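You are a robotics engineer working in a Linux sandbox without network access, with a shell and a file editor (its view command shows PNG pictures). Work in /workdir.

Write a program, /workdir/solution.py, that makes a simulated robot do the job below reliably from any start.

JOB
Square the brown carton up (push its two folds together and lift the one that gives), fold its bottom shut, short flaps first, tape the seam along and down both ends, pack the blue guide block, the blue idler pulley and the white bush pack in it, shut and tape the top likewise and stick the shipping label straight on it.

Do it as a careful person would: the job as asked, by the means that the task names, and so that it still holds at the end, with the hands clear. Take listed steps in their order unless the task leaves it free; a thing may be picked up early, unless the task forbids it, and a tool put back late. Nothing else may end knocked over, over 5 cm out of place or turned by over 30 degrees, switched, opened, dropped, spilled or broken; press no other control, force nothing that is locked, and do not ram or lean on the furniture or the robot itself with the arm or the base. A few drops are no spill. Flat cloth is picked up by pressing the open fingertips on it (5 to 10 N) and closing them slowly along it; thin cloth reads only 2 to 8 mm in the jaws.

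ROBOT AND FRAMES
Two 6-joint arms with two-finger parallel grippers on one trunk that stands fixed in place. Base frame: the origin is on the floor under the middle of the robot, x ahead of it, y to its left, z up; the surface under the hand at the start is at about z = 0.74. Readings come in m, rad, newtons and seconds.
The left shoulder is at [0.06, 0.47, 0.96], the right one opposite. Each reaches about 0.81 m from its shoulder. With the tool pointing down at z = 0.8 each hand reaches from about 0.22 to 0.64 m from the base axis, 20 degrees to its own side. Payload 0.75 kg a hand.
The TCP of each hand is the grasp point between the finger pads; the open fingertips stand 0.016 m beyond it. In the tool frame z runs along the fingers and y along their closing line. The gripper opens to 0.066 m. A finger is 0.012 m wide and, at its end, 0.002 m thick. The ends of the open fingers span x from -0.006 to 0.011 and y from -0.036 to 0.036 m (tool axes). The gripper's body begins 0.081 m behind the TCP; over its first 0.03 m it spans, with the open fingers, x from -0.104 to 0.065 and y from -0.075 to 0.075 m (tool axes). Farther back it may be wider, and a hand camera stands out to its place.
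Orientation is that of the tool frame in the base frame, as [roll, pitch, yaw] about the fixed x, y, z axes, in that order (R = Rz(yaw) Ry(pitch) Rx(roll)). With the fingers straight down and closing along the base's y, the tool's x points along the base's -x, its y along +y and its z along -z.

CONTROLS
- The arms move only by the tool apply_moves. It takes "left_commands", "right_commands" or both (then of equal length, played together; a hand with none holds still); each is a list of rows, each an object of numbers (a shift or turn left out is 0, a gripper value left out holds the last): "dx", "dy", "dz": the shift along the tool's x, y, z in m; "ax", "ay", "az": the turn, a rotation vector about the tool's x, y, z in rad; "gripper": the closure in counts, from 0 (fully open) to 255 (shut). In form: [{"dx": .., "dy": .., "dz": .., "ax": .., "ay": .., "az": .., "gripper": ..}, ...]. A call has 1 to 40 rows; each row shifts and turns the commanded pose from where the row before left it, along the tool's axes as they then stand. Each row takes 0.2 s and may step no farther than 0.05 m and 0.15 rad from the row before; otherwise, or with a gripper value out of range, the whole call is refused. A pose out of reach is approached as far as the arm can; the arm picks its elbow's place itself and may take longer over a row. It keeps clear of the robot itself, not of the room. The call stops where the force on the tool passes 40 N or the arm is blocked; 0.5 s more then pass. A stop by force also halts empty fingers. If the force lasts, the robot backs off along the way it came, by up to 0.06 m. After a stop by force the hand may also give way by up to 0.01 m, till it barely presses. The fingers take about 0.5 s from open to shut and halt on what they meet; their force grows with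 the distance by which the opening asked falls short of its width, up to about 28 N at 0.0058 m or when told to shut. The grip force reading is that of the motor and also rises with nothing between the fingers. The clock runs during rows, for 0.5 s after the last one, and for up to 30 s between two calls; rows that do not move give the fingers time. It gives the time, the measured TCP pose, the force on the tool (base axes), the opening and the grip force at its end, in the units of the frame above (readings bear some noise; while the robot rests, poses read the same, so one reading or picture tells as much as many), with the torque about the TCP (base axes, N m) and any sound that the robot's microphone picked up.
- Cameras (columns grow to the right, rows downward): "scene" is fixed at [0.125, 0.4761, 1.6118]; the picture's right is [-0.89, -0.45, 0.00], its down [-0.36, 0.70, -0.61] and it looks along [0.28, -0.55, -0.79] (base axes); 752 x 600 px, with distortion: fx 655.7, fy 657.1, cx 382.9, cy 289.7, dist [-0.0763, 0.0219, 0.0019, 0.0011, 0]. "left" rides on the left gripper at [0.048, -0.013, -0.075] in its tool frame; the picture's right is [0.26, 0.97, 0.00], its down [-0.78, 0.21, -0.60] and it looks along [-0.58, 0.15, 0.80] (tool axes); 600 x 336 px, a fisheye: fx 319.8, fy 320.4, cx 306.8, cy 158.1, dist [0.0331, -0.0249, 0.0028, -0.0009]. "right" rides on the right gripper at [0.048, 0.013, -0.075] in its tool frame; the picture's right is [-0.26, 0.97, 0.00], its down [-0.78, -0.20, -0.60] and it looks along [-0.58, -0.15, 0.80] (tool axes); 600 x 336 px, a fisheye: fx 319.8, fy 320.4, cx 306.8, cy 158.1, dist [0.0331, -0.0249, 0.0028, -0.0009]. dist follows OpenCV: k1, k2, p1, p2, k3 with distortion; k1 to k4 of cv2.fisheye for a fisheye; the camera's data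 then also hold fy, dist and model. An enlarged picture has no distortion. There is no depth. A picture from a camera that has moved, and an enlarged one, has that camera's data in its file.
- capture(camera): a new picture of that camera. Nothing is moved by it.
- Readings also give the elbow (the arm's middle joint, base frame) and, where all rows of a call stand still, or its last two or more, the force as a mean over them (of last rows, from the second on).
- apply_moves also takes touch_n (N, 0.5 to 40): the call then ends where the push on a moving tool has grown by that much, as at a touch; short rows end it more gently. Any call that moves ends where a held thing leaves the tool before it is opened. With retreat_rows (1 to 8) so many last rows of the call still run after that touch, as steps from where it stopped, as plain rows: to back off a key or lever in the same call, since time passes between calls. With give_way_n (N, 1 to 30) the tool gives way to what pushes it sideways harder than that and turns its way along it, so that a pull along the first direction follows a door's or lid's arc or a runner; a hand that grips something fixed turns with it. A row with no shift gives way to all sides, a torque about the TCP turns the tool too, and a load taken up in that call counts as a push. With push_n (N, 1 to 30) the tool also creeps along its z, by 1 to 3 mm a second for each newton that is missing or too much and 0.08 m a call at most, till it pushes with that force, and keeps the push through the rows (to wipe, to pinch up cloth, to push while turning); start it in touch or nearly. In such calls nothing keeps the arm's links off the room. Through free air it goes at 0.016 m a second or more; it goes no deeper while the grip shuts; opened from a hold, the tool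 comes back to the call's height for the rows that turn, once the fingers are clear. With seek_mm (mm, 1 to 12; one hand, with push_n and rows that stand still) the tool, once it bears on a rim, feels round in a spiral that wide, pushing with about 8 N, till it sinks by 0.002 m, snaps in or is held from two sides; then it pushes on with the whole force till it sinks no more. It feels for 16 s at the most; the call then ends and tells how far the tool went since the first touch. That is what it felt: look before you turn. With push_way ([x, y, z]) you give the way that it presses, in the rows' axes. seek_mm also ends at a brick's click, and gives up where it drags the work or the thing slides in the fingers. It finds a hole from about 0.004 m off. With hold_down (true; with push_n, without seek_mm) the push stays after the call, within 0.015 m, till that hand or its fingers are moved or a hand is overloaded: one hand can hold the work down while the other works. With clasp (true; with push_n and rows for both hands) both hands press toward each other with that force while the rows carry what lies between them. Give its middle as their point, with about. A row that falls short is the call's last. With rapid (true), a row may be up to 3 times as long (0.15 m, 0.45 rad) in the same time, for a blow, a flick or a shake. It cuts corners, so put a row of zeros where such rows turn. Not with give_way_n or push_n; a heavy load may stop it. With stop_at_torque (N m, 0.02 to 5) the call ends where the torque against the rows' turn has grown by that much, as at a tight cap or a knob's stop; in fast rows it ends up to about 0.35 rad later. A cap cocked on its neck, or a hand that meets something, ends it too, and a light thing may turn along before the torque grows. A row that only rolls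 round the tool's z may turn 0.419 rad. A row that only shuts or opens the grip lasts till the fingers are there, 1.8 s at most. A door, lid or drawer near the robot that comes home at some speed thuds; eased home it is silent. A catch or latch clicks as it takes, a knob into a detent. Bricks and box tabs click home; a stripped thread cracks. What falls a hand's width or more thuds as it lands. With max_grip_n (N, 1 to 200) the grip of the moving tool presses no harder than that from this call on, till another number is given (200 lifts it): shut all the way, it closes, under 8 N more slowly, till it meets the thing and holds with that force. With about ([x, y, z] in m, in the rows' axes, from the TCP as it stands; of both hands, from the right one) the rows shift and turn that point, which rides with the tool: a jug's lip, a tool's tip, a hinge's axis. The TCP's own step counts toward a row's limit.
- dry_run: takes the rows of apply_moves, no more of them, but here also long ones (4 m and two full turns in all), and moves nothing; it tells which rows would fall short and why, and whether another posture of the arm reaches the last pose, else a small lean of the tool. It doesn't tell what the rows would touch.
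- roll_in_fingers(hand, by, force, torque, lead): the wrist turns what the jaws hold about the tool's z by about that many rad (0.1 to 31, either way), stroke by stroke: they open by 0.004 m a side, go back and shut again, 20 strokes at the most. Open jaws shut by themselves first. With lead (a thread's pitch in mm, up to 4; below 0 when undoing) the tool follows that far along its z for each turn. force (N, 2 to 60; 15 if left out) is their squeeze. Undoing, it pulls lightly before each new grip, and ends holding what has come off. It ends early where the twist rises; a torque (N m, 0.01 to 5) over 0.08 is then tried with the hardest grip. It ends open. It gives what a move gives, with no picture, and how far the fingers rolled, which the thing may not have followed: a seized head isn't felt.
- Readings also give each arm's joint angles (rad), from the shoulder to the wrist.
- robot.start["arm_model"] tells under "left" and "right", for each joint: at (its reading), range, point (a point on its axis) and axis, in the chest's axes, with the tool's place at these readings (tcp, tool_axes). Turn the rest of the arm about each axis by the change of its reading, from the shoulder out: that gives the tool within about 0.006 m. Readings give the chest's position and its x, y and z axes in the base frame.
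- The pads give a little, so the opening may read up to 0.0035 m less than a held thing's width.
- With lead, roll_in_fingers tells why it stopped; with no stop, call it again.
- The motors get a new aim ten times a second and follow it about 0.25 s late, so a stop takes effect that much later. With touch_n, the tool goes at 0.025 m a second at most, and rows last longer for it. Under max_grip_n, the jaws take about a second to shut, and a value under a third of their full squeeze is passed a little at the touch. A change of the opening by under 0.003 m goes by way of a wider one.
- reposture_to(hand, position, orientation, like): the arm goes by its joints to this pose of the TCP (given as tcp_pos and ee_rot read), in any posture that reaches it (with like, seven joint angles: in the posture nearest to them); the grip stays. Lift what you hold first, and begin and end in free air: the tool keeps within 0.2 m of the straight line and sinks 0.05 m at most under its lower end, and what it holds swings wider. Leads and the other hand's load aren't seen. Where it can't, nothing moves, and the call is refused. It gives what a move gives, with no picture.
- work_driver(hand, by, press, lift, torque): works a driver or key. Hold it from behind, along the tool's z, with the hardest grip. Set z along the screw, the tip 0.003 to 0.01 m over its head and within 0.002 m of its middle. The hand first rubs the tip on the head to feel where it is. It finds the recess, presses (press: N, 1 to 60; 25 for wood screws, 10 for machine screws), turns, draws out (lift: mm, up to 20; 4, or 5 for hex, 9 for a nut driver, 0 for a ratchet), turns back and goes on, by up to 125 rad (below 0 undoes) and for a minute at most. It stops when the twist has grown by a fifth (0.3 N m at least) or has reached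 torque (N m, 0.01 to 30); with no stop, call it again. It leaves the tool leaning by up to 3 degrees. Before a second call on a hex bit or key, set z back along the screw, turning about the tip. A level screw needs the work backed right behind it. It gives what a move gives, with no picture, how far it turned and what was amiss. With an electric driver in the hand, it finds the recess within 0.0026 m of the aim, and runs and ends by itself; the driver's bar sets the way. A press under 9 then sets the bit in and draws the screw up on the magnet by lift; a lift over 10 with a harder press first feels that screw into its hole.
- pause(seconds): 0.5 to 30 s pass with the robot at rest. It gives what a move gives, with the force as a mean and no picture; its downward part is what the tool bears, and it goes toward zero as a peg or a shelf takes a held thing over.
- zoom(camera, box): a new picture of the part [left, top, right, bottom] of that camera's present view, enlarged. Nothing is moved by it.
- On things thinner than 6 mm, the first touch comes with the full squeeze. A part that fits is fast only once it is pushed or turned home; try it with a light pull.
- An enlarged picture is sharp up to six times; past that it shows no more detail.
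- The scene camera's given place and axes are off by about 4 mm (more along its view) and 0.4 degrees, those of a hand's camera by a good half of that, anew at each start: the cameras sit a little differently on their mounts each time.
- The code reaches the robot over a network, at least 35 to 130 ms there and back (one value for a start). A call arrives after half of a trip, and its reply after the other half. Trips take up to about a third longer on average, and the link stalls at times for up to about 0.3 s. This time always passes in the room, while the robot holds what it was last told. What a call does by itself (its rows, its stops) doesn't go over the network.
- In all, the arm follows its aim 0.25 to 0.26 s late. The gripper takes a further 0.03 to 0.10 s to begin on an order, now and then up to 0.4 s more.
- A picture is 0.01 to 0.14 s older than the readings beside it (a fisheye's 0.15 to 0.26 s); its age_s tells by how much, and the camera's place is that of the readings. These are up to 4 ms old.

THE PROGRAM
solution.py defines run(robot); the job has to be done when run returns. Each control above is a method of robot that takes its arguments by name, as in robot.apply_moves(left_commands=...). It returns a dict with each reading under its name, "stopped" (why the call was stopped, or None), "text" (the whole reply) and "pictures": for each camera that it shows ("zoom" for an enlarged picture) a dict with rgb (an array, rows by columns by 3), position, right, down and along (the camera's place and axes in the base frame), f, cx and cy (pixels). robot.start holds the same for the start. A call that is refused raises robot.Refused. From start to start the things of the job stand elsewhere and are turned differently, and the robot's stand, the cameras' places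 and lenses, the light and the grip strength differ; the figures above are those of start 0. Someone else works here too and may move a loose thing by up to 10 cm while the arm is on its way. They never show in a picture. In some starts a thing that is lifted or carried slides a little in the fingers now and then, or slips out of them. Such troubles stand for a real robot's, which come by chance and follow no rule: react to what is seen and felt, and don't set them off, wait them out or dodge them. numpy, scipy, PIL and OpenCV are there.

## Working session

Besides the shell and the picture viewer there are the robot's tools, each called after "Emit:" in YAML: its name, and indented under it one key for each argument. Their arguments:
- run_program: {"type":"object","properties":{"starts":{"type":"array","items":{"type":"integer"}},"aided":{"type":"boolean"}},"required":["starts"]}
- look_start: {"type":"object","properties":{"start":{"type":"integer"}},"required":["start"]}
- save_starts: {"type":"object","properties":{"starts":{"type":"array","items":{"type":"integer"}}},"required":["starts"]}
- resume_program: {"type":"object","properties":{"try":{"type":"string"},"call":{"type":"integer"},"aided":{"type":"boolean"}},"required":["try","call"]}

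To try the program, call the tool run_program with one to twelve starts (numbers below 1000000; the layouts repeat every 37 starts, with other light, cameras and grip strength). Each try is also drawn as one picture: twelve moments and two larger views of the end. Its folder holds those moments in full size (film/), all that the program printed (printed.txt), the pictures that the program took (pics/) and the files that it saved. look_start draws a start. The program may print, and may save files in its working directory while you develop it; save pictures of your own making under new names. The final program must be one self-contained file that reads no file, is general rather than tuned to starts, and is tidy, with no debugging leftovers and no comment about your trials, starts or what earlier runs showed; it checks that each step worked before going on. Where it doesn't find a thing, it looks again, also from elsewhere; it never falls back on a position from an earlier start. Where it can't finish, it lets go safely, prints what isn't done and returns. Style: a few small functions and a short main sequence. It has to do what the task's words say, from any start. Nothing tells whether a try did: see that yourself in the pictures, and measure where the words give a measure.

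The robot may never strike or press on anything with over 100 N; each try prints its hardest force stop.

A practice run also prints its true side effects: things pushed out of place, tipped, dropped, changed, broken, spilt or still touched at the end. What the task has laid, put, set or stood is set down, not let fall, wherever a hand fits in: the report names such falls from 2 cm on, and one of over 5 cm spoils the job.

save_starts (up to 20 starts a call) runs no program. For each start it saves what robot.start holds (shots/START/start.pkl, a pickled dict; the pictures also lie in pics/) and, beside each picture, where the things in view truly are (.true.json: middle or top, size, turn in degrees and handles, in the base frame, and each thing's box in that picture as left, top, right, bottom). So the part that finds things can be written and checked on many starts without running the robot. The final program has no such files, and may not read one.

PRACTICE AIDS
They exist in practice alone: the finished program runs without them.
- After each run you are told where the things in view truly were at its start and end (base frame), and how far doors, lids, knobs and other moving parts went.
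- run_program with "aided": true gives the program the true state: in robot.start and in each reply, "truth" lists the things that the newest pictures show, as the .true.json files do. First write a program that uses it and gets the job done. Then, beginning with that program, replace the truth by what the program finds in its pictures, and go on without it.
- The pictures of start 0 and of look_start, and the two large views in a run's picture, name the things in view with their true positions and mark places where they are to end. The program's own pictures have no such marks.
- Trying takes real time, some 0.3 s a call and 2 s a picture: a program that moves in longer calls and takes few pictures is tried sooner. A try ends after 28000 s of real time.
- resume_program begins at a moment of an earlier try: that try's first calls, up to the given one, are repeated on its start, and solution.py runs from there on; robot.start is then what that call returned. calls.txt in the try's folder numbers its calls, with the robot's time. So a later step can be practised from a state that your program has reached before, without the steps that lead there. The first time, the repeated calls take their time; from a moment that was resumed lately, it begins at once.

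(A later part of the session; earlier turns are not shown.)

```bash
cd /workdir && cat src/a_core.py
```

```text
"""Erect, tape, pack, close and label a carton with two soft arms.

Lengths are in metres, forces in newtons, joint angles in radians and all other
angles in degrees. The arms are springs, so a force is exerted by aiming beyond
the point of contact by as much as the joints give under that force.
"""
import itertools
from typing import NamedTuple

import cv2
import numpy as np
from scipy.ndimage import map_coordinates
from scipy.optimize import least_squares
from scipy.spatial import ConvexHull
from scipy.spatial.transform import Rotation


class Failed(Exception):
    """A step cannot be finished."""


# ------------------------------------------------------------------ geometry

X, Y, Z = np.eye(3)
ZERO = np.zeros(3)
TABLE = 0.74


def vec(*numbers):
    return np.array(numbers, float)


def norm(v):
    return np.linalg.norm(v, axis=-1)


def unit(v):
    return v / norm(v)[..., None]


def sin(angle):
    return np.sin(np.radians(angle))


def cos(angle):
    return np.cos(np.radians(angle))


def wrap(angle, period=360):
    return (angle + period / 2) % period - period / 2


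def bearing(v):
    return np.degrees(np.arctan2(v[1], v[0]))


def rotation(vector):
    return cv2.Rodrigues(np.asarray(vector, float))[0]


def rotation_vector(matrix):
    return Rotation.from_matrix(matrix).as_rotvec()


def turn(axis, angle):
    return rotation(axis * np.radians(angle))


def pointing(heading, dip, roll=0):
    """Tool axes with the fingers dipped below a heading; at roll 0 the camera is underneath."""
    return turn(Z, heading) @ turn(Y, 90 + dip) @ turn(Z, roll)


def frame(z, towards_x):
    y = unit(np.cross(z, towards_x))
    return np.column_stack([np.cross(y, unit(z)), y, unit(z)])


def cuboid(xs, ys, zs):
    return np.array(list(itertools.product(xs, ys, zs)), float)


def cylinder(x, y, radius, zs):
    return np.array([(x + radius * cos(a), y + radius * sin(a), z) for a in range(0, 360, 18) for z in zs])


def clearance(points, solids):
    """The least distance of the points from any of the convex solids."""
    return min(((points @ faces[:, :3].T + faces[:, 3]).max(axis=1).min()
                for faces in (ConvexHull(solid).equations for solid in solids)), default=1.0)


class Place(NamedTuple):
    """A frame that stands on the table."""
    x: float
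    y: float
    yaw: float

    @property
    def axes(self):
        return turn(Z, self.yaw)

    def at(self, x=0.0, y=0.0, z=0.0):
        return self.to_world(vec(x, y, z))

    def to_world(self, points):
        return points @ self.axes.T + (self.x, self.y, TABLE)

    def to_local(self, points):
        return (points - (self.x, self.y, TABLE)) @ self.axes

    def towards(self, other, share):
        return Place(*(self + share * vec(other.x - self.x, other.y - self.y, wrap(other.yaw - self.yaw))))


# ------------------------------------------------------------------ the arms

UPPER_ARM, ELBOW_CRANK, FOREARM, HAND = np.hypot(0.3, 0.06), np.arctan2(0.06, 0.3), 0.3, 0.2158
TIP_BEYOND_TCP = 0.016
JOINT_LOW = vec(-3.054, -1.815, 0.46, -3.054, -1.832, -3.054)
JOINT_HIGH = vec(3.054, 1.221, 3.106, 3.054, 2.199, 3.054)
STIFFNESS = vec(78, 265, 200, 100, 250, 10.4)
FRICTION = vec(0.002, 0.011, 0.007, 0.003, 0.003, 0.003)
SAG = vec(0, 0.007, 0.005, 0, 0, 0)
OPEN, SHUT = 0.066, 0.0
FAST, SLOW, CREEP = 0.18, 0.07, 0.035
ROW_TIME, ROW_SHIFT, ROW_TURN, ROWS_PER_CALL = 0.2, 0.048, 0.145, 40


class Pose(NamedTuple):
    """A waypoint: fingertips, tool axes, jaw opening, the force and moment to exert, and the speed."""
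    tip: np.ndarray
    axes: np.ndarray
    gap: float = None
    push: np.ndarray = ZERO
    twist: np.ndarray = ZERO
    speed: float = FAST

    def but(self, shift=ZERO, **changes):
        return self._replace(tip=self.tip + shift, **changes)

    def slack(self, shift=ZERO, **changes):
        return self.but(shift, push=ZERO, twist=ZERO, **changes)

    def backed(self, distance, **changes):
        return self.slack(-distance * self.axes[:, 2], **changes)

    def towards(self, goal, share):
        swing = rotation(share * rotation_vector(self.axes.T @ goal.axes))
        return Pose(self.tip + share * (goal.tip - self.tip), self.axes @ swing,
                    self.gap if goal.gap is None else goal.gap,
                    self.push + share * (goal.push - self.push), self.twist + share * (goal.twist - self.twist))

    def to_world(self, points):
        return self.tip + points @ self.axes.T

    def rows_to(self, goal):
        way = max(norm(goal.tip - self.tip), 0.25 * norm(rotation_vector(self.axes.T @ goal.axes)),
                  0.002 * norm(goal.push - self.push))
        return int(way / goal.speed / ROW_TIME) + (1 if goal.gap in (None, self.gap) else 2)


def joint_way(start, goal):
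    """Small steps between two postures; while the wrist passes through straight, it alone moves."""
    stops = [start, goal]
    if start[4] * goal[4] < 0:
        middle = (start + goal) / 2
        stops[1:1] = [vec(*middle[:4], np.copysign(0.35, end[4]), middle[5]) for end in (start, goal)]
    legs = [np.linspace(a, b, int(norm(b - a) / 0.14) + 2)[1:] for a, b in zip(stops, stops[1:])]
    return np.vstack([start, *legs])


class Arm:
    """Kinematics of one arm, its latest readings and what it was last told."""

    def __init__(self, name, side, reply):
        self.name, self.side = name, side
        self.shoulder = vec(0.06, 0.47 * side, 0.96)
        self.joint_error = np.zeros(6)
        self.camera_error = ZERO
        self.sent_gap = OPEN
        self.read(reply)
        self.forget_aim()

    def read(self, reply):
        mirror = vec(-self.side, 1, 1, -self.side, 1, -self.side)
        self.read_joints = mirror * np.delete(reply[self.name + "_joint angles"], 2)
        self.read_tcp = np.array(reply[self.name + "_tcp_pos"])
        self.read_axes = Rotation.from_euler("xyz", reply[self.name + "_ee_rot"]).as_matrix()
        self.gap = reply[self.name + "_opening"]
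        self.force = np.array(reply[self.name + "_force"])

    @property
    def joints(self):
        return self.read_joints + self.joint_error

    @property
    def pose(self):
        return self.forward(self.joints)

    def forget_aim(self):
        """After a stop the robot aims at where it stands."""
        self.sent_tcp, self.sent_axes, self.sent_joints = self.read_tcp, self.read_axes, self.read_joints
        self.drag = np.zeros(6)
        self.aim_here()

    def aim_here(self):
        self.aim, self.aim_joints, self.trim = self.pose.but(gap=self.sent_gap), self.joints, ZERO

    def skeleton(self, joints):
        """Shoulder, elbow, wrist and fingertips, and the tool axes."""
        upper = rotation(Z * joints[0]) @ rotation(Y * joints[1])
        fore = upper @ rotation(Y * joints[2])
        axes = fore @ rotation(Z * joints[3]) @ rotation(Y * joints[4]) @ rotation(Z * joints[5])
        links = [self.shoulder, upper @ (0.06, 0, 0.3), FOREARM * fore[:, 2], HAND * axes[:, 2]]
        return np.cumsum(links, axis=0), axes

    def forward(self, joints):
        points, axes = self.skeleton(joints)
        return Pose(points[3], axes)

    def postures(self, pose):
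        """Joint angles for the pose with the wrist either way round; none where it is too far."""
        wrist = pose.tip - HAND * pose.axes[:, 2] - self.shoulder
        span = norm(wrist)
        if span > UPPER_ARM + FOREARM - 0.002:
            return []
        waist = np.arctan2(wrist[1], wrist[0])
        lean = (np.arctan2(norm(wrist[:2]), wrist[2]) - ELBOW_CRANK
                - np.arccos((UPPER_ARM ** 2 + span ** 2 - FOREARM ** 2) / (2 * UPPER_ARM * span)))
        elbow = np.pi + ELBOW_CRANK - np.arccos((UPPER_ARM ** 2 + FOREARM ** 2 - span ** 2) / (2 * UPPER_ARM * FOREARM))
        rest = (rotation(Z * waist) @ rotation(Y * (lean + elbow))).T @ pose.axes
        twist, spin = np.arctan2(rest[1, 2], rest[0, 2]), np.arctan2(rest[2, 1], -rest[2, 0])
        bend = np.arccos(np.clip(rest[2, 2], -1, 1))
        return [vec(waist, lean, elbow, twist, bend, spin),
                vec(waist, lean, elbow, wrap(twist + np.pi, 2 * np.pi), -bend, wrap(spin + np.pi, 2 * np.pi))]

    def inverse(self, pose, near):
        options = [near + wrap(joints - near, 2 * np.pi) for joints in self.postures(pose)]
        return min(options, key=lambda joints: np.abs(joints - near).sum(), default=None)

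    def margin(self, joints):
        """How far the joints are from their limits."""
        if joints is None:
            return -1.0
        return min((joints - self.joint_error - JOINT_LOW).min(), (JOINT_HIGH - joints + self.joint_error).min())

    def posture_for(self, poses):
        """The posture at the first pose from which all the others are reached best, or None."""
        way = [a.towards(b, share) for a, b in zip(poses, poses[1:]) for share in (0.25, 0.5, 0.75, 1)]
        best, best_score = None, -np.inf
        for first in self.postures(poses[0]):
            joints, margin = first, self.margin(first)
            for pose in way:
                if margin > 0:
                    joints = self.inverse(pose, joints)
                    margin = min(margin, self.margin(joints))
            score = min(margin, 0.3) - 0.01 * np.abs(first - self.aim_joints).sum()
            if margin > 0.03 and score > best_score:
                best, best_score = first, score
        return best

    def reaches(self, *poses):
        return self.posture_for(poses) is not None

    def radial(self, point, dip, swing=0, roll=0):
        """Tool axes that point away from the shoulder, the way in which the arm is stiffest."""
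        return pointing(bearing(point - self.shoulder) + swing, dip, roll)

    def give(self, joints, pose):
        """How far the joints give when the tool exerts the pose's force and moment."""
        (shoulder, elbow, wrist, tip), axes = self.skeleton(joints)
        hinge, fore = rotation(Z * joints[0]) @ Y, unit(wrist - elbow)
        spindles = np.array([Z, hinge, hinge, fore, rotation(fore * joints[3]) @ hinge, axes[:, 2]])
        levers = tip - np.array([shoulder, shoulder, elbow, wrist, wrist, wrist])
        return np.sum(spindles * (np.cross(levers, pose.push) + pose.twist), axis=1) / STIFFNESS

    def order(self, pose, joints=None):
        """Take the pose as the next aim; give the joint readings and the opening to ask for."""
        if joints is None:
            joints = self.inverse(pose.but(self.trim), self.aim_joints)
        if self.margin(joints) < -0.02:
            raise Failed(f"the {self.name} hand cannot reach {pose.tip.round(3)}")
        self.drag = np.clip(self.drag + (joints - self.aim_joints) / 0.004, -1, 1)
        self.aim, self.aim_joints = pose, joints
        asked = joints - self.joint_error - SAG + FRICTION * self.drag + self.give(joints, pose)
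        return np.clip(asked, JOINT_LOW + 0.005, JOINT_HIGH - 0.005), pose.gap

    def rows_needed(self, joints):
        pose = self.forward(joints).backed(TIP_BEYOND_TCP)
        swing = norm(rotation_vector(self.sent_axes.T @ pose.axes))
        return int(max(norm(pose.tip - self.sent_tcp) / ROW_SHIFT, swing / ROW_TURN,
                       np.abs(joints - self.sent_joints).max() / 0.25)) + 1

    def row(self, joints, gap):
        """The row of apply_moves that takes the commanded pose on to these joint readings."""
        pose = self.forward(joints).backed(TIP_BEYOND_TCP)
        step = np.r_[self.sent_axes.T @ (pose.tip - self.sent_tcp), rotation_vector(self.sent_axes.T @ pose.axes)]
        row = dict(zip(("dx", "dy", "dz", "ax", "ay", "az"), step.round(7).tolist()))
        row["gripper"] = float(255 * (1 - gap / OPEN))
        self.sent_tcp, self.sent_axes, self.sent_joints, self.sent_gap = pose.tip, pose.axes, joints, gap
        return row

    def raised(self, joints, height):
        while self.forward(joints).tip[2] < height and joints[1] > -1.5:
            joints = joints - vec(0, 0.01, 0, 0, 0, 0)
        return joints

    def orders_to(self, poses, over):
        """Swing joint by joint to the first pose, with the fingertips above a height on the way."""
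        goal = self.posture_for(poses)
        if goal is None:
            raise Failed(f"the {self.name} hand cannot work at {poses[-1].tip.round(3)}")
        way = [self.raised(joints, over) for joints in joint_way(self.aim_joints, goal)] + [goal]
        gap = self.aim.gap if poses[0].gap is None else poses[0].gap
        self.trim = ZERO
        return [self.order(self.forward(joints).but(gap=gap), joints) for joints in way]


class Rig:
    """Both arms, moved together. A plan maps each arm that moves to its waypoints."""

    def __init__(self, robot):
        self.robot = robot
        self.left, self.right = self.arms = Arm("left", 1, robot.start), Arm("right", -1, robot.start)
        self.heard = ""

    def call(self, control, **arguments):
        reply = getattr(self.robot, control)(**arguments)
        if "left_tcp_pos" in reply:
            for arm in self.arms:
                arm.read(reply)
        self.heard += str(reply.get("heard", ""))
        return reply

    def play(self, orders):
        """Send the arms' orders as rows; say whether they ran to the end."""
        rows = {arm: [] for arm in orders}
        for index in range(max(map(len, orders.values()))):
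            now = {arm: (arm.sent_joints, *own[min(index, len(own) - 1)]) for arm, own in orders.items()}
            count = max(arm.rows_needed(joints) for arm, (_, joints, _) in now.items())
            for arm, (start, joints, gap) in now.items():
                rows[arm] += [arm.row(between, gap) for between in np.linspace(start, joints, count + 1)[1:]]
        for first in range(0, max(map(len, rows.values())), ROWS_PER_CALL):
            reply = self.call("apply_moves", **{arm.name + "_commands": own[first:first + ROWS_PER_CALL]
                                                for arm, own in rows.items()})
            if reply["stopped"] or any("out of reach" in key for key in reply):
                pressing = {arm: [arm.aim] for arm in self.arms if arm not in orders and arm.aim.push.any()}
                for arm in self.arms:
                    arm.forget_aim()
                if pressing:
                    self.move(pressing)
                return False
        for arm in orders:
            arm.aim_joints = arm.inverse(arm.forward(arm.aim_joints), arm.joints)
        return True

    def move(self, plan):
        """Go in straight lines through the waypoints, the arms in step with each other."""
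        orders = {arm: [] for arm in plan}
        for index in range(max(map(len, plan.values()))):
            legs = {arm: (arm.aim, poses[min(index, len(poses) - 1)]) for arm, poses in plan.items()}
            count = max(start.rows_to(goal) for start, goal in legs.values())
            for arm, (start, goal) in legs.items():
                orders[arm] += [arm.order(start.towards(goal, (row + 1) / count)) for row in range(count)]
        return self.play(orders)

    def travel(self, plan, over):
        """Go through the air to the first waypoints, in postures that suit the following ones."""
        if not self.play({arm: arm.orders_to(poses, over) for arm, poses in plan.items()}):
            raise Failed("an arm was stopped on its way")

    def perform(self, plan, over):
        self.travel(plan, over)
        return self.move({arm: poses[1:] for arm, poses in plan.items()})

    def settle(self, arm, tolerance=0.0015):
        """Trim away what the joints' friction leaves between the free tool and its aim."""
        for _ in range(3):
            miss = arm.aim.tip - arm.pose.tip
            if norm(miss) < tolerance:
                break
            arm.trim = arm.trim + 0.8 * np.clip(miss, -0.015, 0.015)
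            self.move({arm: [arm.aim]})

    def wait(self, seconds):
        self.call("pause", seconds=seconds)
```

```bash
cd /workdir && cat src/b_vision.py src/c_bench.py
```

```text
# ------------------------------------------------------------------ the things

HALF_LENGTH, HALF_WIDTH, WALL, FLAP, CARD = 0.12, 0.085, 0.101, 0.085, 0.0035
FOLD, FLAT_SIDE, SLOT = HALF_LENGTH + HALF_WIDTH, WALL / 2 + FLAP, HALF_LENGTH - HALF_WIDTH
LABEL_HEIGHT = 0.075
ROLLER = vec(0.107, -0.057, 0.029)


class Thing(NamedTuple):
    """Something to look for: its colour, its convex parts in its own frame, and the merit that proves it."""
    name: str
    colour: str
    solids: list
    proof: float = 0.55

    @property
    def corners(self):
        return np.vstack(self.solids)


BLOCK = Thing("guide block", "blue", [cuboid((-0.052, 0.052), (-0.026, 0.026), (0, 0.028))])
PULLEY = Thing("idler pulley", "blue", [cylinder(0, 0, 0.027, (0, 0.026))])
PACK = Thing("bush pack", "pale", [cuboid((-0.035, 0.035), (-0.0225, 0.0225), (0, 0.03))])
GOODS = BLOCK, PULLEY, PACK
LABEL = Thing("label", "white", [cuboid((-0.057, 0.057), (-0.038, 0.038), [LABEL_HEIGHT])])
FLAT = Thing("flat carton", "card", [cuboid((-FLAT_SIDE, FLAT_SIDE), (-0.203, 0.203), (0.002, 0.011))], 0.4)
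GUN = Thing("tape gun", "gun", [cylinder(0, 0, 0.054, (0.005, 0.053)),
                                cuboid((-0.188, -0.06), (-0.038, -0.016), (0.014, 0.044))], 0.45)


# ------------------------------------------------------------------ vision

def tones(picture):
    """Brightness, warmth and yellowness; shade changes only the first."""
    red, green, blue = np.log(cv2.GaussianBlur(picture["rgb"].astype(np.float32), (0, 0), 1) + 4).transpose(2, 0, 1)
    return green, red - blue, 2 * green - red - blue


def table_tint(picture):
    """Warmth and yellowness of the table top as this camera renders them."""
    light, warm, yellow = tones(picture)
    plain = (np.abs(yellow - np.median(yellow)) < 0.15) & (light > 3.3)
    brown = plain & (warm > np.percentile(warm[plain], 93) - 0.2)
    return np.median(warm[brown]), np.percentile(yellow[brown], 33)


def colour_maps(picture, tint):
    """For each colour 1 where it shows, -1 where it does not and 0 where the grey robot may hide it."""
    light, warm, yellow = tones(picture)
    warm, yellow = warm - tint[0], yellow - tint[1]
    brown = np.abs(warm) < 0.22
    light = light - np.median(light[brown & (np.abs(yellow) < 0.04)])
    grey = (np.abs(warm + 0.62) < 0.36) & (np.abs(yellow) < 0.25)
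    hidden = cv2.morphologyEx(grey.astype(np.uint8), cv2.MORPH_OPEN, np.ones((7, 7))) > 0
    green = (yellow > 0.35) & (np.abs(warm + 0.8) < 0.4)
    tape, red = (yellow > 0.2) & (warm > 0.25), (yellow < -0.4) & (warm > 0.1)
    white = cv2.morphologyEx((grey & (light > 0.6)).astype(np.uint8), cv2.MORPH_CLOSE, np.ones((5, 5))) > 0
    elsewhere = np.where(hidden, 0.0, -1.0)
    return {"light": light,
            "shown": 1.0 - hidden,
            "table": 1.0 * (brown & (np.abs(yellow) < 0.06) & (light < 0.35)),
            "card": np.where(warm > -0.22, np.clip(yellow / 0.045 - 1, -1, 1), elsewhere),
            "blue": np.where(warm < -1.2, 1, elsewhere),
            "pale": np.where(green, 3, np.where(grey & (light > -0.3), 1, elsewhere)),
            "white": np.where(white, 1.0, -1.0),
            "tape": np.where(tape, 1, elsewhere),
            "gun": np.where(red, 2, np.where(tape, 1, elsewhere))}


class View:
    """A picture, and where its camera truly was."""

    def __init__(self, picture, tint, arm=None):
        self.picture, self.arm, self.maps = picture, arm, colour_maps(picture, tint)
        self.mount = np.array(picture["position"]), np.column_stack([picture[k] for k in ("right", "down", "along")])
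        if arm:
            self.read_joints = arm.read_joints
            self.mount = (arm.read_axes.T @ (self.mount[0] - arm.read_tcp) - TIP_BEYOND_TCP * Z,
                          arm.read_axes.T @ self.mount[1])

    def correct(self, scene_error):
        position, axes = self.mount
        if self.arm:
            tool = self.arm.forward(self.read_joints + self.arm.joint_error)
            self.position, self.axes = tool.tip + tool.axes @ (position + self.arm.camera_error), tool.axes @ axes
        else:
            self.position, self.axes = position + axes @ scene_error[:3], axes @ rotation(scene_error[3:])
        return self

    def project(self, points):
        lens, k = self.picture, self.picture["dist"]
        x, y, z = np.moveaxis((points - self.position) @ self.axes, -1, 0)
        if lens.get("model") == "fisheye":
            off = np.hypot(x, y) + 1e-9
            angle = np.arctan2(off, z)
            gain = angle * np.polyval([*k[::-1], 1], np.minimum(angle, 1.4) ** 2) / off
            u, v = x * gain, y * gain
        else:
            x, y = x / z, y / z
            square = x * x + y * y
            gain = 1 + k[0] * square + k[1] * square ** 2 + 2 * (k[2] * y + k[3] * x)
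            u, v = x * gain + k[3] * square, y * gain + k[2] * square
        return np.array([v * lens["fy"] + lens["cy"], u * lens["f"] + lens["cx"]])

    def sample(self, colour, points):
        return map_coordinates(self.maps[colour], self.project(points), order=1, output=np.float32)

    def along_rays(self, points, height):
        """Where the lines of sight through the points are at this height."""
        rays = points - self.position
        return self.position + rays * ((height - self.position[2]) / rays[..., 2])[..., None]


def level_grid(centre, half, cell):
    steps = np.arange(-half, half + 1) * cell
    return centre + np.stack([*np.meshgrid(steps, steps), np.zeros((steps.size, steps.size))], axis=-1)


def silhouette(view, thing, place, centre, half, cell):
    """The cells of a level grid that the thing covers in the view, and a rim around them."""
    inside = np.zeros((2 * half + 1, 2 * half + 1), np.float32)
    for solid in thing.solids:
        cells = (view.along_rays(place.to_world(solid), centre[2]) - centre)[:, :2] / cell + half
        cv2.fillConvexPoly(inside, cv2.convexHull(np.round(cells * 16).astype(np.int32)), 1, shift=4)
    width = half // 10 * 2 + 1
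    return inside, cv2.dilate(inside, cv2.getStructuringElement(cv2.MORPH_ELLIPSE, (width, width))) - inside


def match(view, thing, place, reach, yaws, half):
    """Slide and turn the thing's silhouette over the view; give the best place, its merit and the cell size."""
    centre = place.at(z=thing.corners[:, 2].mean())
    turned = np.vstack([place._replace(yaw=yaw).to_world(thing.corners) for yaw in yaws])
    cell = 1.15 * np.abs(view.along_rays(turned, centre[2]) - centre).max() / half
    slack = int(reach / cell) + 1
    patch = view.sample(thing.colour, level_grid(centre, half + slack, cell))
    results, rim_weight = [], 3 if reach > 0.1 else 1
    for yaw in yaws:
        inside, rim = silhouette(view, thing, place._replace(yaw=yaw), centre, half, cell)
        _, score, _, (column, row) = cv2.minMaxLoc(cv2.matchTemplate(patch, inside - rim_weight * rim, cv2.TM_CCORR))
        window = np.minimum(patch[row:row + len(inside), column:column + len(inside)], 1)
        merit = np.average(window, weights=inside) - np.average(window > 0, weights=rim)
        results.append((score, merit, Place(place.x + (column - slack) * cell, place.y + (row - slack) * cell, yaw)))
    _, merit, place = max(results)
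    return place, merit, cell


def locate(view, thing, place, reach, swing):
    """Find the thing within a reach and a swing of a place. Merit 1 is a whole, clean outline."""
    for half, step, next_swing in (20, 10, swing), (30, 6, 8), (60, 2, 2.5), (120, 0.5, 0):
        yaws = place.yaw + step * np.arange(-(swing // step), swing // step + 1)
        place, merit, cell = match(view, thing, place, reach, yaws, half)
        reach, swing = 4 * cell, min(swing, next_swing)
    return place._replace(yaw=wrap(place.yaw)), merit
# ------------------------------------------------------------------ the bench

HIGH = 1.0
MIDDLE = Place(0.45, -0.15, 0)
WHOLE_TABLE = cuboid((0.32, 0.6), (-0.55, -0.3, 0, 0.3), [TABLE])


def sight_clearance(arm, joints, eye, points):
    """How far the arm stays from the lines of sight to the points."""
    bones = arm.skeleton(joints)[0]
    body = np.linspace(bones[:-1], bones[1:], 6).reshape(-1, 1, 3)
    return norm(body - np.linspace(eye, points, 30).reshape(-1, 3)).min()


def eye_pose(arm, eye, target, roll):
    """The pose in which the hand's camera is at the eye and sees the target between the open fingers."""
    sight = unit(target - eye)
    axes = turn(sight, roll) @ frame(sight, target - arm.shoulder + Z) @ frame(vec(-0.72, 0.19 * arm.side, 0.66), -X).T
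    return Pose(eye - axes @ (0.048, -0.013 * arm.side, -0.091), axes, OPEN)


class Bench(Rig):
    """The robot with its cameras, and where things were last seen."""

    def __init__(self, robot):
        super().__init__(robot)
        pictures = robot.start["pictures"]
        self.tints = {name: table_tint(picture) for name, picture in pictures.items()}
        self.scene_eye, self.scene_error = np.array(pictures["scene"]["position"]), np.zeros(6)
        self.places = {}

    def look(self, arm=None):
        """A view from the arm's camera, or else from the scene camera."""
        name = arm.name if arm else "scene"
        self.wait(0.6)
        picture = self.call("capture", camera=name)["pictures"][name]
        return View(picture, self.tints[name], arm).correct(self.scene_error)

    def stand_clear(self, arms, points):
        """Fold the arms up where they hide none of the points from the scene camera."""
        def merit(arm, waist):
            joints = arm.posture_for([folded(arm, waist)])
            room = sight_clearance(arm, joints, self.scene_eye, points)
            return min(room, 0.09) - 0.003 * abs(joints[0] - arm.joints[0])

        def folded(arm, waist):
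            return Pose(arm.shoulder + turn(Z, waist) @ (0.27, 0, 0.09), pointing(waist, 90), OPEN)

        waists = {arm: max(arm.side * vec(-105, -20, 10, 40), key=lambda waist: merit(arm, waist)) for arm in arms}
        self.travel({arm: [folded(arm, waist)] for arm, waist in waists.items()}, HIGH + 0.05)

    def look_closely(self, arm, target, height, rolls=(0, 40, -40, 90, -90), aside=0, back=0.05):
        """A view of the target from the arm's camera, or None where the arm cannot bring it there."""
        towards_shoulder = turn(Z, bearing(arm.shoulder - target) + aside) @ X
        for distance, roll in itertools.product(np.arange(back, 0.5, 0.04), rolls):
            pose = eye_pose(arm, target + distance * towards_shoulder + height * Z, target, roll)
            joints = arm.posture_for([pose])
            if joints is not None and 0.25 < abs(joints[4]) < 1.9 and pose.tip[0] < 0.58 and pose.tip[1] > -0.62:
                self.travel({arm: [pose]}, HIGH)
                return self.look(arm)
        return None

    def views_of(self, points, arm, idle):
        """Ever more thorough views: the scene as it is, with the idle arms out of it, and from an arm's camera."""
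        yield self.look()
        if idle:
            self.stand_clear(idle, points)
            yield self.look()
        if arm in idle:
            for shift in ZERO, 0.15 * X, -0.15 * Y, 0.15 * Y:
                yield self.look_closely(arm, points.mean(axis=0) + shift, 0.36)

    def find(self, thing, arm, idle, reach=0.25, swing=180):
        """Where the thing is now, sought around where it was."""
        place = self.places[thing.name]
        for view in filter(None, self.views_of(place.to_world(thing.corners), arm, idle)):
            seen, merit = locate(view, thing, place, reach, swing)
            if merit > thing.proof:
                self.places[thing.name] = seen
                return seen
        raise Failed(f"the {thing.name} is not to be seen")


# ------------------------------------------------------------------ calibration

def flat_outline():
    """Points on the edges of the flat carton's upper layer, and the outward normals there."""
    short, long, crease = FLAT_SIDE - CARD, FLAT_SIDE, WALL / 2
    end, near, far = FOLD - CARD, SLOT + 0.0045, SLOT - 0.0045
    edges = [((0, FOLD), (crease, FOLD), Y), ((crease, end), (short, end), Y), ((short, end), (short, near), X),
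             ((short, near), (crease, near), -Y), ((crease, far), (long, far), Y), ((long, far), (long, -end), X),
             ((long, -end), (crease, -end), -Y), ((crease, -FOLD), (0, -FOLD), -Y)]
    half = np.array([((x, y, np.interp(y, (SLOT, FOLD), (0.013, 0.0075))) + 0.0012 * normal, normal)
                     for a, b, normal in edges for x, y in np.linspace(a, b, int(norm(vec(*a) - b) / 0.008))[1:-1]])
    return np.concatenate([half, half * (-1, 1, 1)]).swapaxes(0, 1)


OUTLINE, OUTWARD = flat_outline()
VIEWPOINTS = [(0.34, -130, 0, 0), (0.29, -75, -40, 0.2), (0.4, -25, 40, 0),
              (0.29, 25, 0, 0.3), (0.38, 75, 40, 0.2), (0.31, 130, -20, 0)]
ERROR_SPREAD = np.r_[np.tile([0.02, 0.017, 0.016, 0.055, 0.017, 0.03, 0.0025, 0.0025, 0.0025], 2),
                     0.004, 0.004, 0.008, 0.007, 0.007, 0.007, 0.1, 0.1, 20]


def edge_rays(view, place, reach):
    """Which outline points show as edges near where the place puts them, and the camera's rays to them."""
    points, normals = place.to_world(OUTLINE), OUTWARD @ place.axes.T
    probes = points + np.linspace(-reach, reach, 60)[:, None, None] * normals

    def beyond(colour, distance):
        return view.sample(colour, probes + distance * normals)

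    if reach > 0.015:
        drop = sum(beyond("card", -distance) - beyond("card", distance) for distance in (0.002, 0.005, 0.008)) - 4
    else:
        drop = np.exp(beyond("light", -0.002)) - np.exp(beyond("light", 0.002)) - 0.15
        drop *= (beyond("card", -0.005) > -0.3) & (np.sum(unit(view.position - points) * normals, axis=1) < 0.35)
    edges = probes[drop.argmax(axis=0), np.arange(len(points))]
    good = (drop.max(axis=0) > 0) & (view.sample("shown", edges + 0.006 * normals) > 0.9)
    return good, (edges[good] - view.position) @ view.axes


def fit_errors(bench, views, place):
    """Find the joint and camera errors that make all views agree on the flat carton; give the misfit left."""
    def adopt(scaled):
        errors = scaled * ERROR_SPREAD
        for arm, own in zip(bench.arms, errors[:18].reshape(2, 9)):
            arm.joint_error, arm.camera_error = own[:6], own[6:]
        bench.scene_error = errors[18:24]
        for view in views:
            view.correct(bench.scene_error)
        return Place(*(errors[24:] + place))

    def misses(scaled):
        now, lengths = adopt(scaled), []
        for view, (good, rays) in zip(views, sightings):
            hits = now.to_local(view.along_rays(view.position + rays @ view.axes.T, TABLE + OUTLINE[good, 2]))
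            lengths.append(np.sum((hits - OUTLINE[good]) * OUTWARD[good], axis=1))
        return np.concatenate(lengths)

    def cost(scaled):
        miss = misses(scaled)
        return np.r_[miss / np.sqrt(1 + np.abs(miss) / (0.2 * reach)) / 0.002, scaled]

    scaled = np.zeros(len(ERROR_SPREAD))
    for reach in 0.07, 0.03, 0.01, 0.005:
        seen = adopt(scaled)
        sightings = [edge_rays(view, seen, reach) for view in views]
        scaled = least_squares(cost, scaled, ftol=1e-4).x
    bench.places[FLAT.name] = adopt(scaled)
    return np.percentile(np.abs(misses(scaled)), 75)


def find_flat(bench, reach):
    """The flat carton, with its y towards the fold that is nearer to the slots in its upper side."""
    place, view = bench.find(FLAT, bench.right, bench.arms, reach, 90), bench.look()
    slots = vec(*(cuboid((-0.12, -0.1, -0.08, 0.08, 0.1, 0.12), [y], [0.012]) for y in np.arange(0.02, 0.05, 0.001)))
    bench.places[FLAT.name] = min(place, place._replace(yaw=wrap(place.yaw + 180)),
                                  key=lambda turned: view.sample("light", turned.to_world(slots)).mean(axis=1).min())
    return bench.places[FLAT.name]


def calibrate(bench):
    """Learn where the hands and cameras truly are by looking at the flat carton from many sides."""
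    bench.places[FLAT.name] = MIDDLE
    bench.stand_clear(bench.arms, WHOLE_TABLE)
    for _ in range(3):
        place, views = find_flat(bench, 0.4), []
        for arm in bench.arms:
            for height, roll, aside, back in VIEWPOINTS:
                views.append(bench.look_closely(arm, place.at(), height, (roll, roll + 20, roll - 20), aside, back))
            bench.stand_clear([arm], WHOLE_TABLE)
        misfit = fit_errors(bench, [bench.look(), *filter(None, views)], place)
        for arm in bench.arms:
            arm.aim_here()
        if misfit < 0.0016 and norm(find_flat(bench, 0.2).at() - place.at()) < 0.03:
            return
    raise Failed("the cameras do not agree on the flat carton")
```

```bash
cd /workdir && cat src/d_goods.py src/e_gun.py src/f_erect.py src/z_main.py
```

```text
# ------------------------------------------------------------------ the goods

FEEDER = cuboid((-0.057, 0.087), (-0.06, 0.06), (0, LABEL_HEIGHT + 0.003))
WORK_ZONE = cuboid((0.1, 0.53), (-0.7, 0.17), (TABLE - 0.1, TABLE + 0.1))
GRIP_HEIGHT = 0.008


def survey(bench):
    """Find the things of the job and the edges of the table."""
    for thing in (LABEL, *GOODS):
        bench.places[thing.name] = Place(0.42, 0.15, 0)
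        bench.find(thing, bench.left, [bench.left], 0.4, 90)
    bench.places[GUN.name] = Place(0.45, -0.55, 0)
    bench.gun_home = bench.find(GUN, bench.right, bench.arms, 0.4)
    bench.stand_clear(bench.arms, WHOLE_TABLE)
    grid = level_grid(vec(0.5, 0.2, TABLE), 80, 0.005)
    bare = cv2.medianBlur(bench.look().sample("table", grid), 5) > 0.5
    bench.table_front = grid[0, bare.sum(axis=0) > 20, 0].min()
    bench.table_left = grid[bare.sum(axis=1) > 20, 0, 1].max()


def hand_points(gap):
    """Points on the outside of the hand, from between its fingertips."""
    fingers = [(x * (0.006 + 0.36 * up), side * (gap / 2 + thickness), -up) for up in np.arange(0, 0.08, 0.007)
               for thickness in (0.1 * up, 0.003 + 0.43 * up) for x in (-1, 0, 1) for side in (-1, 1)]
    return np.vstack([fingers, cuboid((-0.02, 0.02), np.linspace(-0.075, 0.075, 7), [-0.094]),
                      cuboid([0.065], (-0.03, 0.03), [-0.085])])


def obstacles(bench, thing):
    others = [bench.places[other.name].to_world(other.corners) for other in GOODS
              if other.name != thing.name and other.name in bench.places]
    return [bench.places[LABEL.name].to_world(FEEDER), *others]


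def grasps(thing, place):
    """Ways to take the thing across its width, each with how far it is from plain and central."""
    length, width, _ = np.ptp(thing.corners, axis=0)
    play = 0.6 * (length - width)
    for yaw, offset, lean in itertools.product(range(0, 360, 180 if play > 0.005 else 20),
                                               {0, play, -play}, (0, 25, -25)):
        pose = Pose(place.at(offset, 0, GRIP_HEIGHT), pointing(place.yaw + yaw, 90 + lean), min(OPEN, width + 0.016))
        yield pose, abs(offset) / 20 + abs(lean) / 20000


def best_grasp(bench, thing, place):
    """The reachable grasp with most room for the hand, and whether it is a plain one."""
    arm, solids, options = bench.left, obstacles(bench, thing), []
    for pose, oddness in grasps(thing, place):
        joints = arm.posture_for([pose, pose.backed(0.06)])
        if joints is not None:
            room = clearance(pose.to_world(hand_points(pose.gap)), solids)
            options.append((min(room, 0.004) + min(room, 0.02) / 50 - oddness - abs(joints[5]) / 20000, oddness, pose))
    if not options:
        raise Failed(f"the {thing.name} is out of reach")
    _, oddness, pose = max(options, key=lambda option: option[0])
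    return pose, oddness == 0


def overhead(arm, pose, height):
    """The pose lifted, and leant away from the shoulder as far as the arm's reach demands."""
    across = turn(Z, bearing(pose.tip - arm.shoulder)) @ Y
    leant = [pose.slack(height * Z, axes=turn(across, -lean) @ pose.axes, speed=FAST) for lean in range(0, 65, 5)]
    return next((high for high in leant if arm.reaches(high, pose)), leant[-1])


def hover_and_look(bench, arm, thing, grasp, swing):
    """Look at the thing once more from above its grasp; give its place, or None if it has gone."""
    bench.travel({arm: [overhead(arm, grasp.but(0.05 * grasp.axes[:, 0], gap=OPEN), 0.13), grasp]}, TABLE + 0.17)
    place, merit = locate(bench.look(arm), thing, bench.places[thing.name], 0.02, swing)
    return place if merit > 0.7 * thing.proof else None


def holds(arm, thing):
    return abs(arm.gap - np.ptp(thing.corners[:, 1]) + 0.002) < 0.007


def pick(bench, thing):
    """Lift the thing with the left hand; give the hand's pose in the thing's frame."""
    arm = bench.left
    for _ in range(5):
        grasp = best_grasp(bench, thing, bench.find(thing, arm, [arm], 0.4, 90))[0]
        place = hover_and_look(bench, arm, thing, grasp, 10)
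        if place is None:
            continue
        grasp = best_grasp(bench, thing, place)[0]
        bench.travel({arm: [overhead(arm, grasp.backed(0.05), 0.08), grasp]}, TABLE + 0.13)
        bench.move({arm: [grasp.backed(0.035)]})
        bench.settle(arm)
        out = 0.033 * Z + 0.025 * unit(place.at() - bench.places[LABEL.name].at())
        bench.move({arm: [grasp.but(speed=SLOW)]})
        if arm.pose.tip[2] < grasp.tip[2] + 0.009:
            bench.move({arm: [grasp.but(gap=SHUT), *[grasp.but(gap=SHUT)] * 3, grasp.but(out * Z, gap=SHUT, speed=SLOW),
                              overhead(arm, grasp.but(out, gap=SHUT), 0), overhead(arm, grasp.but(out, gap=SHUT), 0.09)]})
            if holds(arm, thing):
                return Pose(place.to_local(grasp.tip), place.axes.T @ grasp.axes)
        bench.move({arm: [overhead(arm, grasp, 0.12)]})
    raise Failed(f"the {thing.name} cannot be picked up")


def gripping(place, grip):
    """Where the hand is when the thing that it holds by this grip is at the place."""
    return Pose(place.to_world(grip.tip), place.axes @ grip.axes)


def free_spot(bench, thing, grip):
    """A place beside the work zone with room for the thing and for the hand on it."""
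    def merit(place):
        pose, corners = gripping(place, grip), place.to_world(thing.corners)
        margin = min(corners[:, 0].min() - bench.table_front, bench.table_left - corners[:, 1].max(),
                     clearance(corners, [WORK_ZONE]) + 0.01)
        if margin < 0.012 or not bench.left.reaches(pose, pose.but(0.12 * Z)):
            return -1
        room = clearance(np.vstack([corners, pose.to_world(hand_points(OPEN))]), solids)
        return min(room, 0.03) + min(margin, 0.03) / 3 + place.y / 100

    solids = obstacles(bench, thing)
    return max((Place(*spot) for spot in cuboid(np.arange(0.3, 0.57, 0.02), np.arange(0.2, 0.5, 0.02), (0, 90, 180, 270))),
               key=merit)


def set_aside(bench, thing):
    arm = bench.left
    grip = pick(bench, thing)
    place = free_spot(bench, thing, grip)
    down = gripping(place, grip)
    bench.perform({arm: [down.but(0.12 * Z), down.but(0.04 * Z), down.but(push=-2 * Z, speed=SLOW)]}, TABLE + 0.13)
    bench.move({arm: [down.but(gap=OPEN), down, down.backed(0.04, speed=SLOW), overhead(arm, down.backed(0.04), 0.09)]})
    bench.places[thing.name] = place


def in_the_way(bench, thing):
    return clearance(bench.places[thing.name].to_world(thing.corners), [WORK_ZONE]) < -0.01


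def make_room(bench):
    """Move the goods and the tape gun away from where the carton is worked on."""
    for _ in range(8):
        pending = [thing for thing in GOODS if in_the_way(bench, thing)]
        if not pending:
            break
        thing = max(pending, key=lambda thing: bench.places[thing.name].y)
        set_aside(bench, thing)
        bench.find(thing, bench.left, [bench.left], 0.4, 90)
    else:
        raise Failed("the goods cannot be moved out of the way")
# ------------------------------------------------------------------ the tape gun

GUN_GRIP = Pose(vec(-0.07, -0.027, 0.005), pointing(0, 47, 180))
GUN_MASS_CENTRE, GUN_WEIGHT = vec(0.0, -0.015, 0.029), 4.4
GUN_PARK = Place(0.52, -0.61, 0)


def gun_pose(grip, roller, axes, force=ZERO, speed=SLOW):
    """The hand's pose that puts the gun's roller at a point, bears the gun and presses the roller with a force."""
    to_tip, weight = axes @ (grip.tip - ROLLER), GUN_WEIGHT * Z
    twist = np.cross(force, to_tip) + np.cross(axes @ (GUN_MASS_CENTRE - grip.tip), weight)
    return Pose(roller + to_tip, axes @ grip.axes, SHUT, force + weight, twist, speed)


def gun_over(place, grip, height, speed=SLOW):
    return gun_pose(grip, place.to_world(ROLLER) + height * Z, place.axes, speed=speed)


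def has_gun(arm):
    return 0.012 < arm.gap < 0.03


def gun_grasp(arm, place):
    """The grasp on the handle, swung a little if the wrist's limits ask for it."""
    grasp = gripping(place, GUN_GRIP).but(gap=0.05)
    swung = [grasp.but(axes=turn(Z, swing) @ grasp.axes) for swing in (0, 3, -3, 6, -6, 9, -9, 12, -12)]
    return next((pose for pose in swung if arm.reaches(pose, pose.but(0.12 * Z))), grasp)


def take_gun(bench):
    arm = bench.right
    for _ in range(4):
        place = bench.places[GUN.name]
        view = bench.look_closely(arm, place.at(-0.05), 0.3)
        place, merit = locate(view, GUN, place, 0.15, 60) if view else (place, 0)
        if merit < GUN.proof:
            place = bench.find(GUN, arm, [arm], 0.5)
        bench.places[GUN.name], grasp = place, gun_grasp(arm, place)
        bench.perform({arm: [grasp.but(0.12 * Z), grasp.but(0.05 * Z), grasp.but(speed=SLOW)]}, TABLE + 0.2)
        bench.move({arm: [grasp.but(gap=SHUT)] * 4 + [gun_over(place, GUN_GRIP, 0.1)]})
        if has_gun(arm):
            return
        bench.move({arm: [grasp.but(0.12 * Z)]})
    raise Failed("the tape gun cannot be picked up")


def lay_gun(bench, place):
    arm, down = bench.right, gun_grasp(bench.right, place)
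    above = gun_over(place, GUN_GRIP, 0.1).but(axes=down.axes)
    bench.perform({arm: [above, above.but(-0.07 * Z), down.but(gap=SHUT, speed=CREEP)]}, TABLE + 0.1)
    bench.move({arm: [down, down, down.but(0.06 * Z, speed=SLOW), down.but(0.12 * Z)]})
    bench.places[GUN.name] = place


def park_gun(bench):
    if bench.places[GUN.name].to_world(GUN.corners)[:, 1].max() > GUN_PARK.y + 0.07:
        take_gun(bench)
        lay_gun(bench, GUN_PARK)
# ------------------------------------------------------------------ squaring the carton up

def slide_flat(bench, start, goal):
    """Slide the flat carton over the table under one fingertip of each hand."""
    def touching(arm, share):
        place = start.towards(goal, min(1, 1.6 * share))._replace(yaw=start.towards(goal, share).yaw)
        tip = place.to_world(turn(Z, wrap(goal.yaw - start.yaw) / 2) @ (0, 0.11 * arm.side, 0.008))
        return Pose(tip, arm.radial(tip, 50 if arm is bench.left else 70), SHUT, -5 * Z, speed=SLOW)

    ways = {arm: [touching(arm, share) for share in np.linspace(0, 1, 9)] for arm in bench.arms}
    bench.perform({arm: [way[0].slack(0.1 * Z), *way, way[-1].slack(0.02 * Z), way[-1].slack(0.1 * Z, speed=FAST)]
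                   for arm, way in ways.items()}, TABLE + 0.15)


def line_up(bench):
    """Bring the flat carton square in front of the robot, with both folds in reach."""
    label_front = bench.places[LABEL.name].to_world(LABEL.corners)[:, 0].min()
    goal = Place(np.clip(label_front - 0.085, 0.36, 0.4), -0.225, 0)
    for _ in range(5):
        bench.stand_clear(bench.arms, goal.to_world(FLAT.corners))
        place = find_flat(bench, 0.25)
        if norm(place.at() - goal.at()) < 0.018 and abs(place.yaw) < 6:
            return place
        slide_flat(bench, place, goal)
    raise Failed("the flat carton cannot be lined up")
STEPS = [("find the carton", calibrate), ("find the other things", survey), ("make room", make_room),
         ("park the gun", park_gun), ("line the carton up", line_up)]
```

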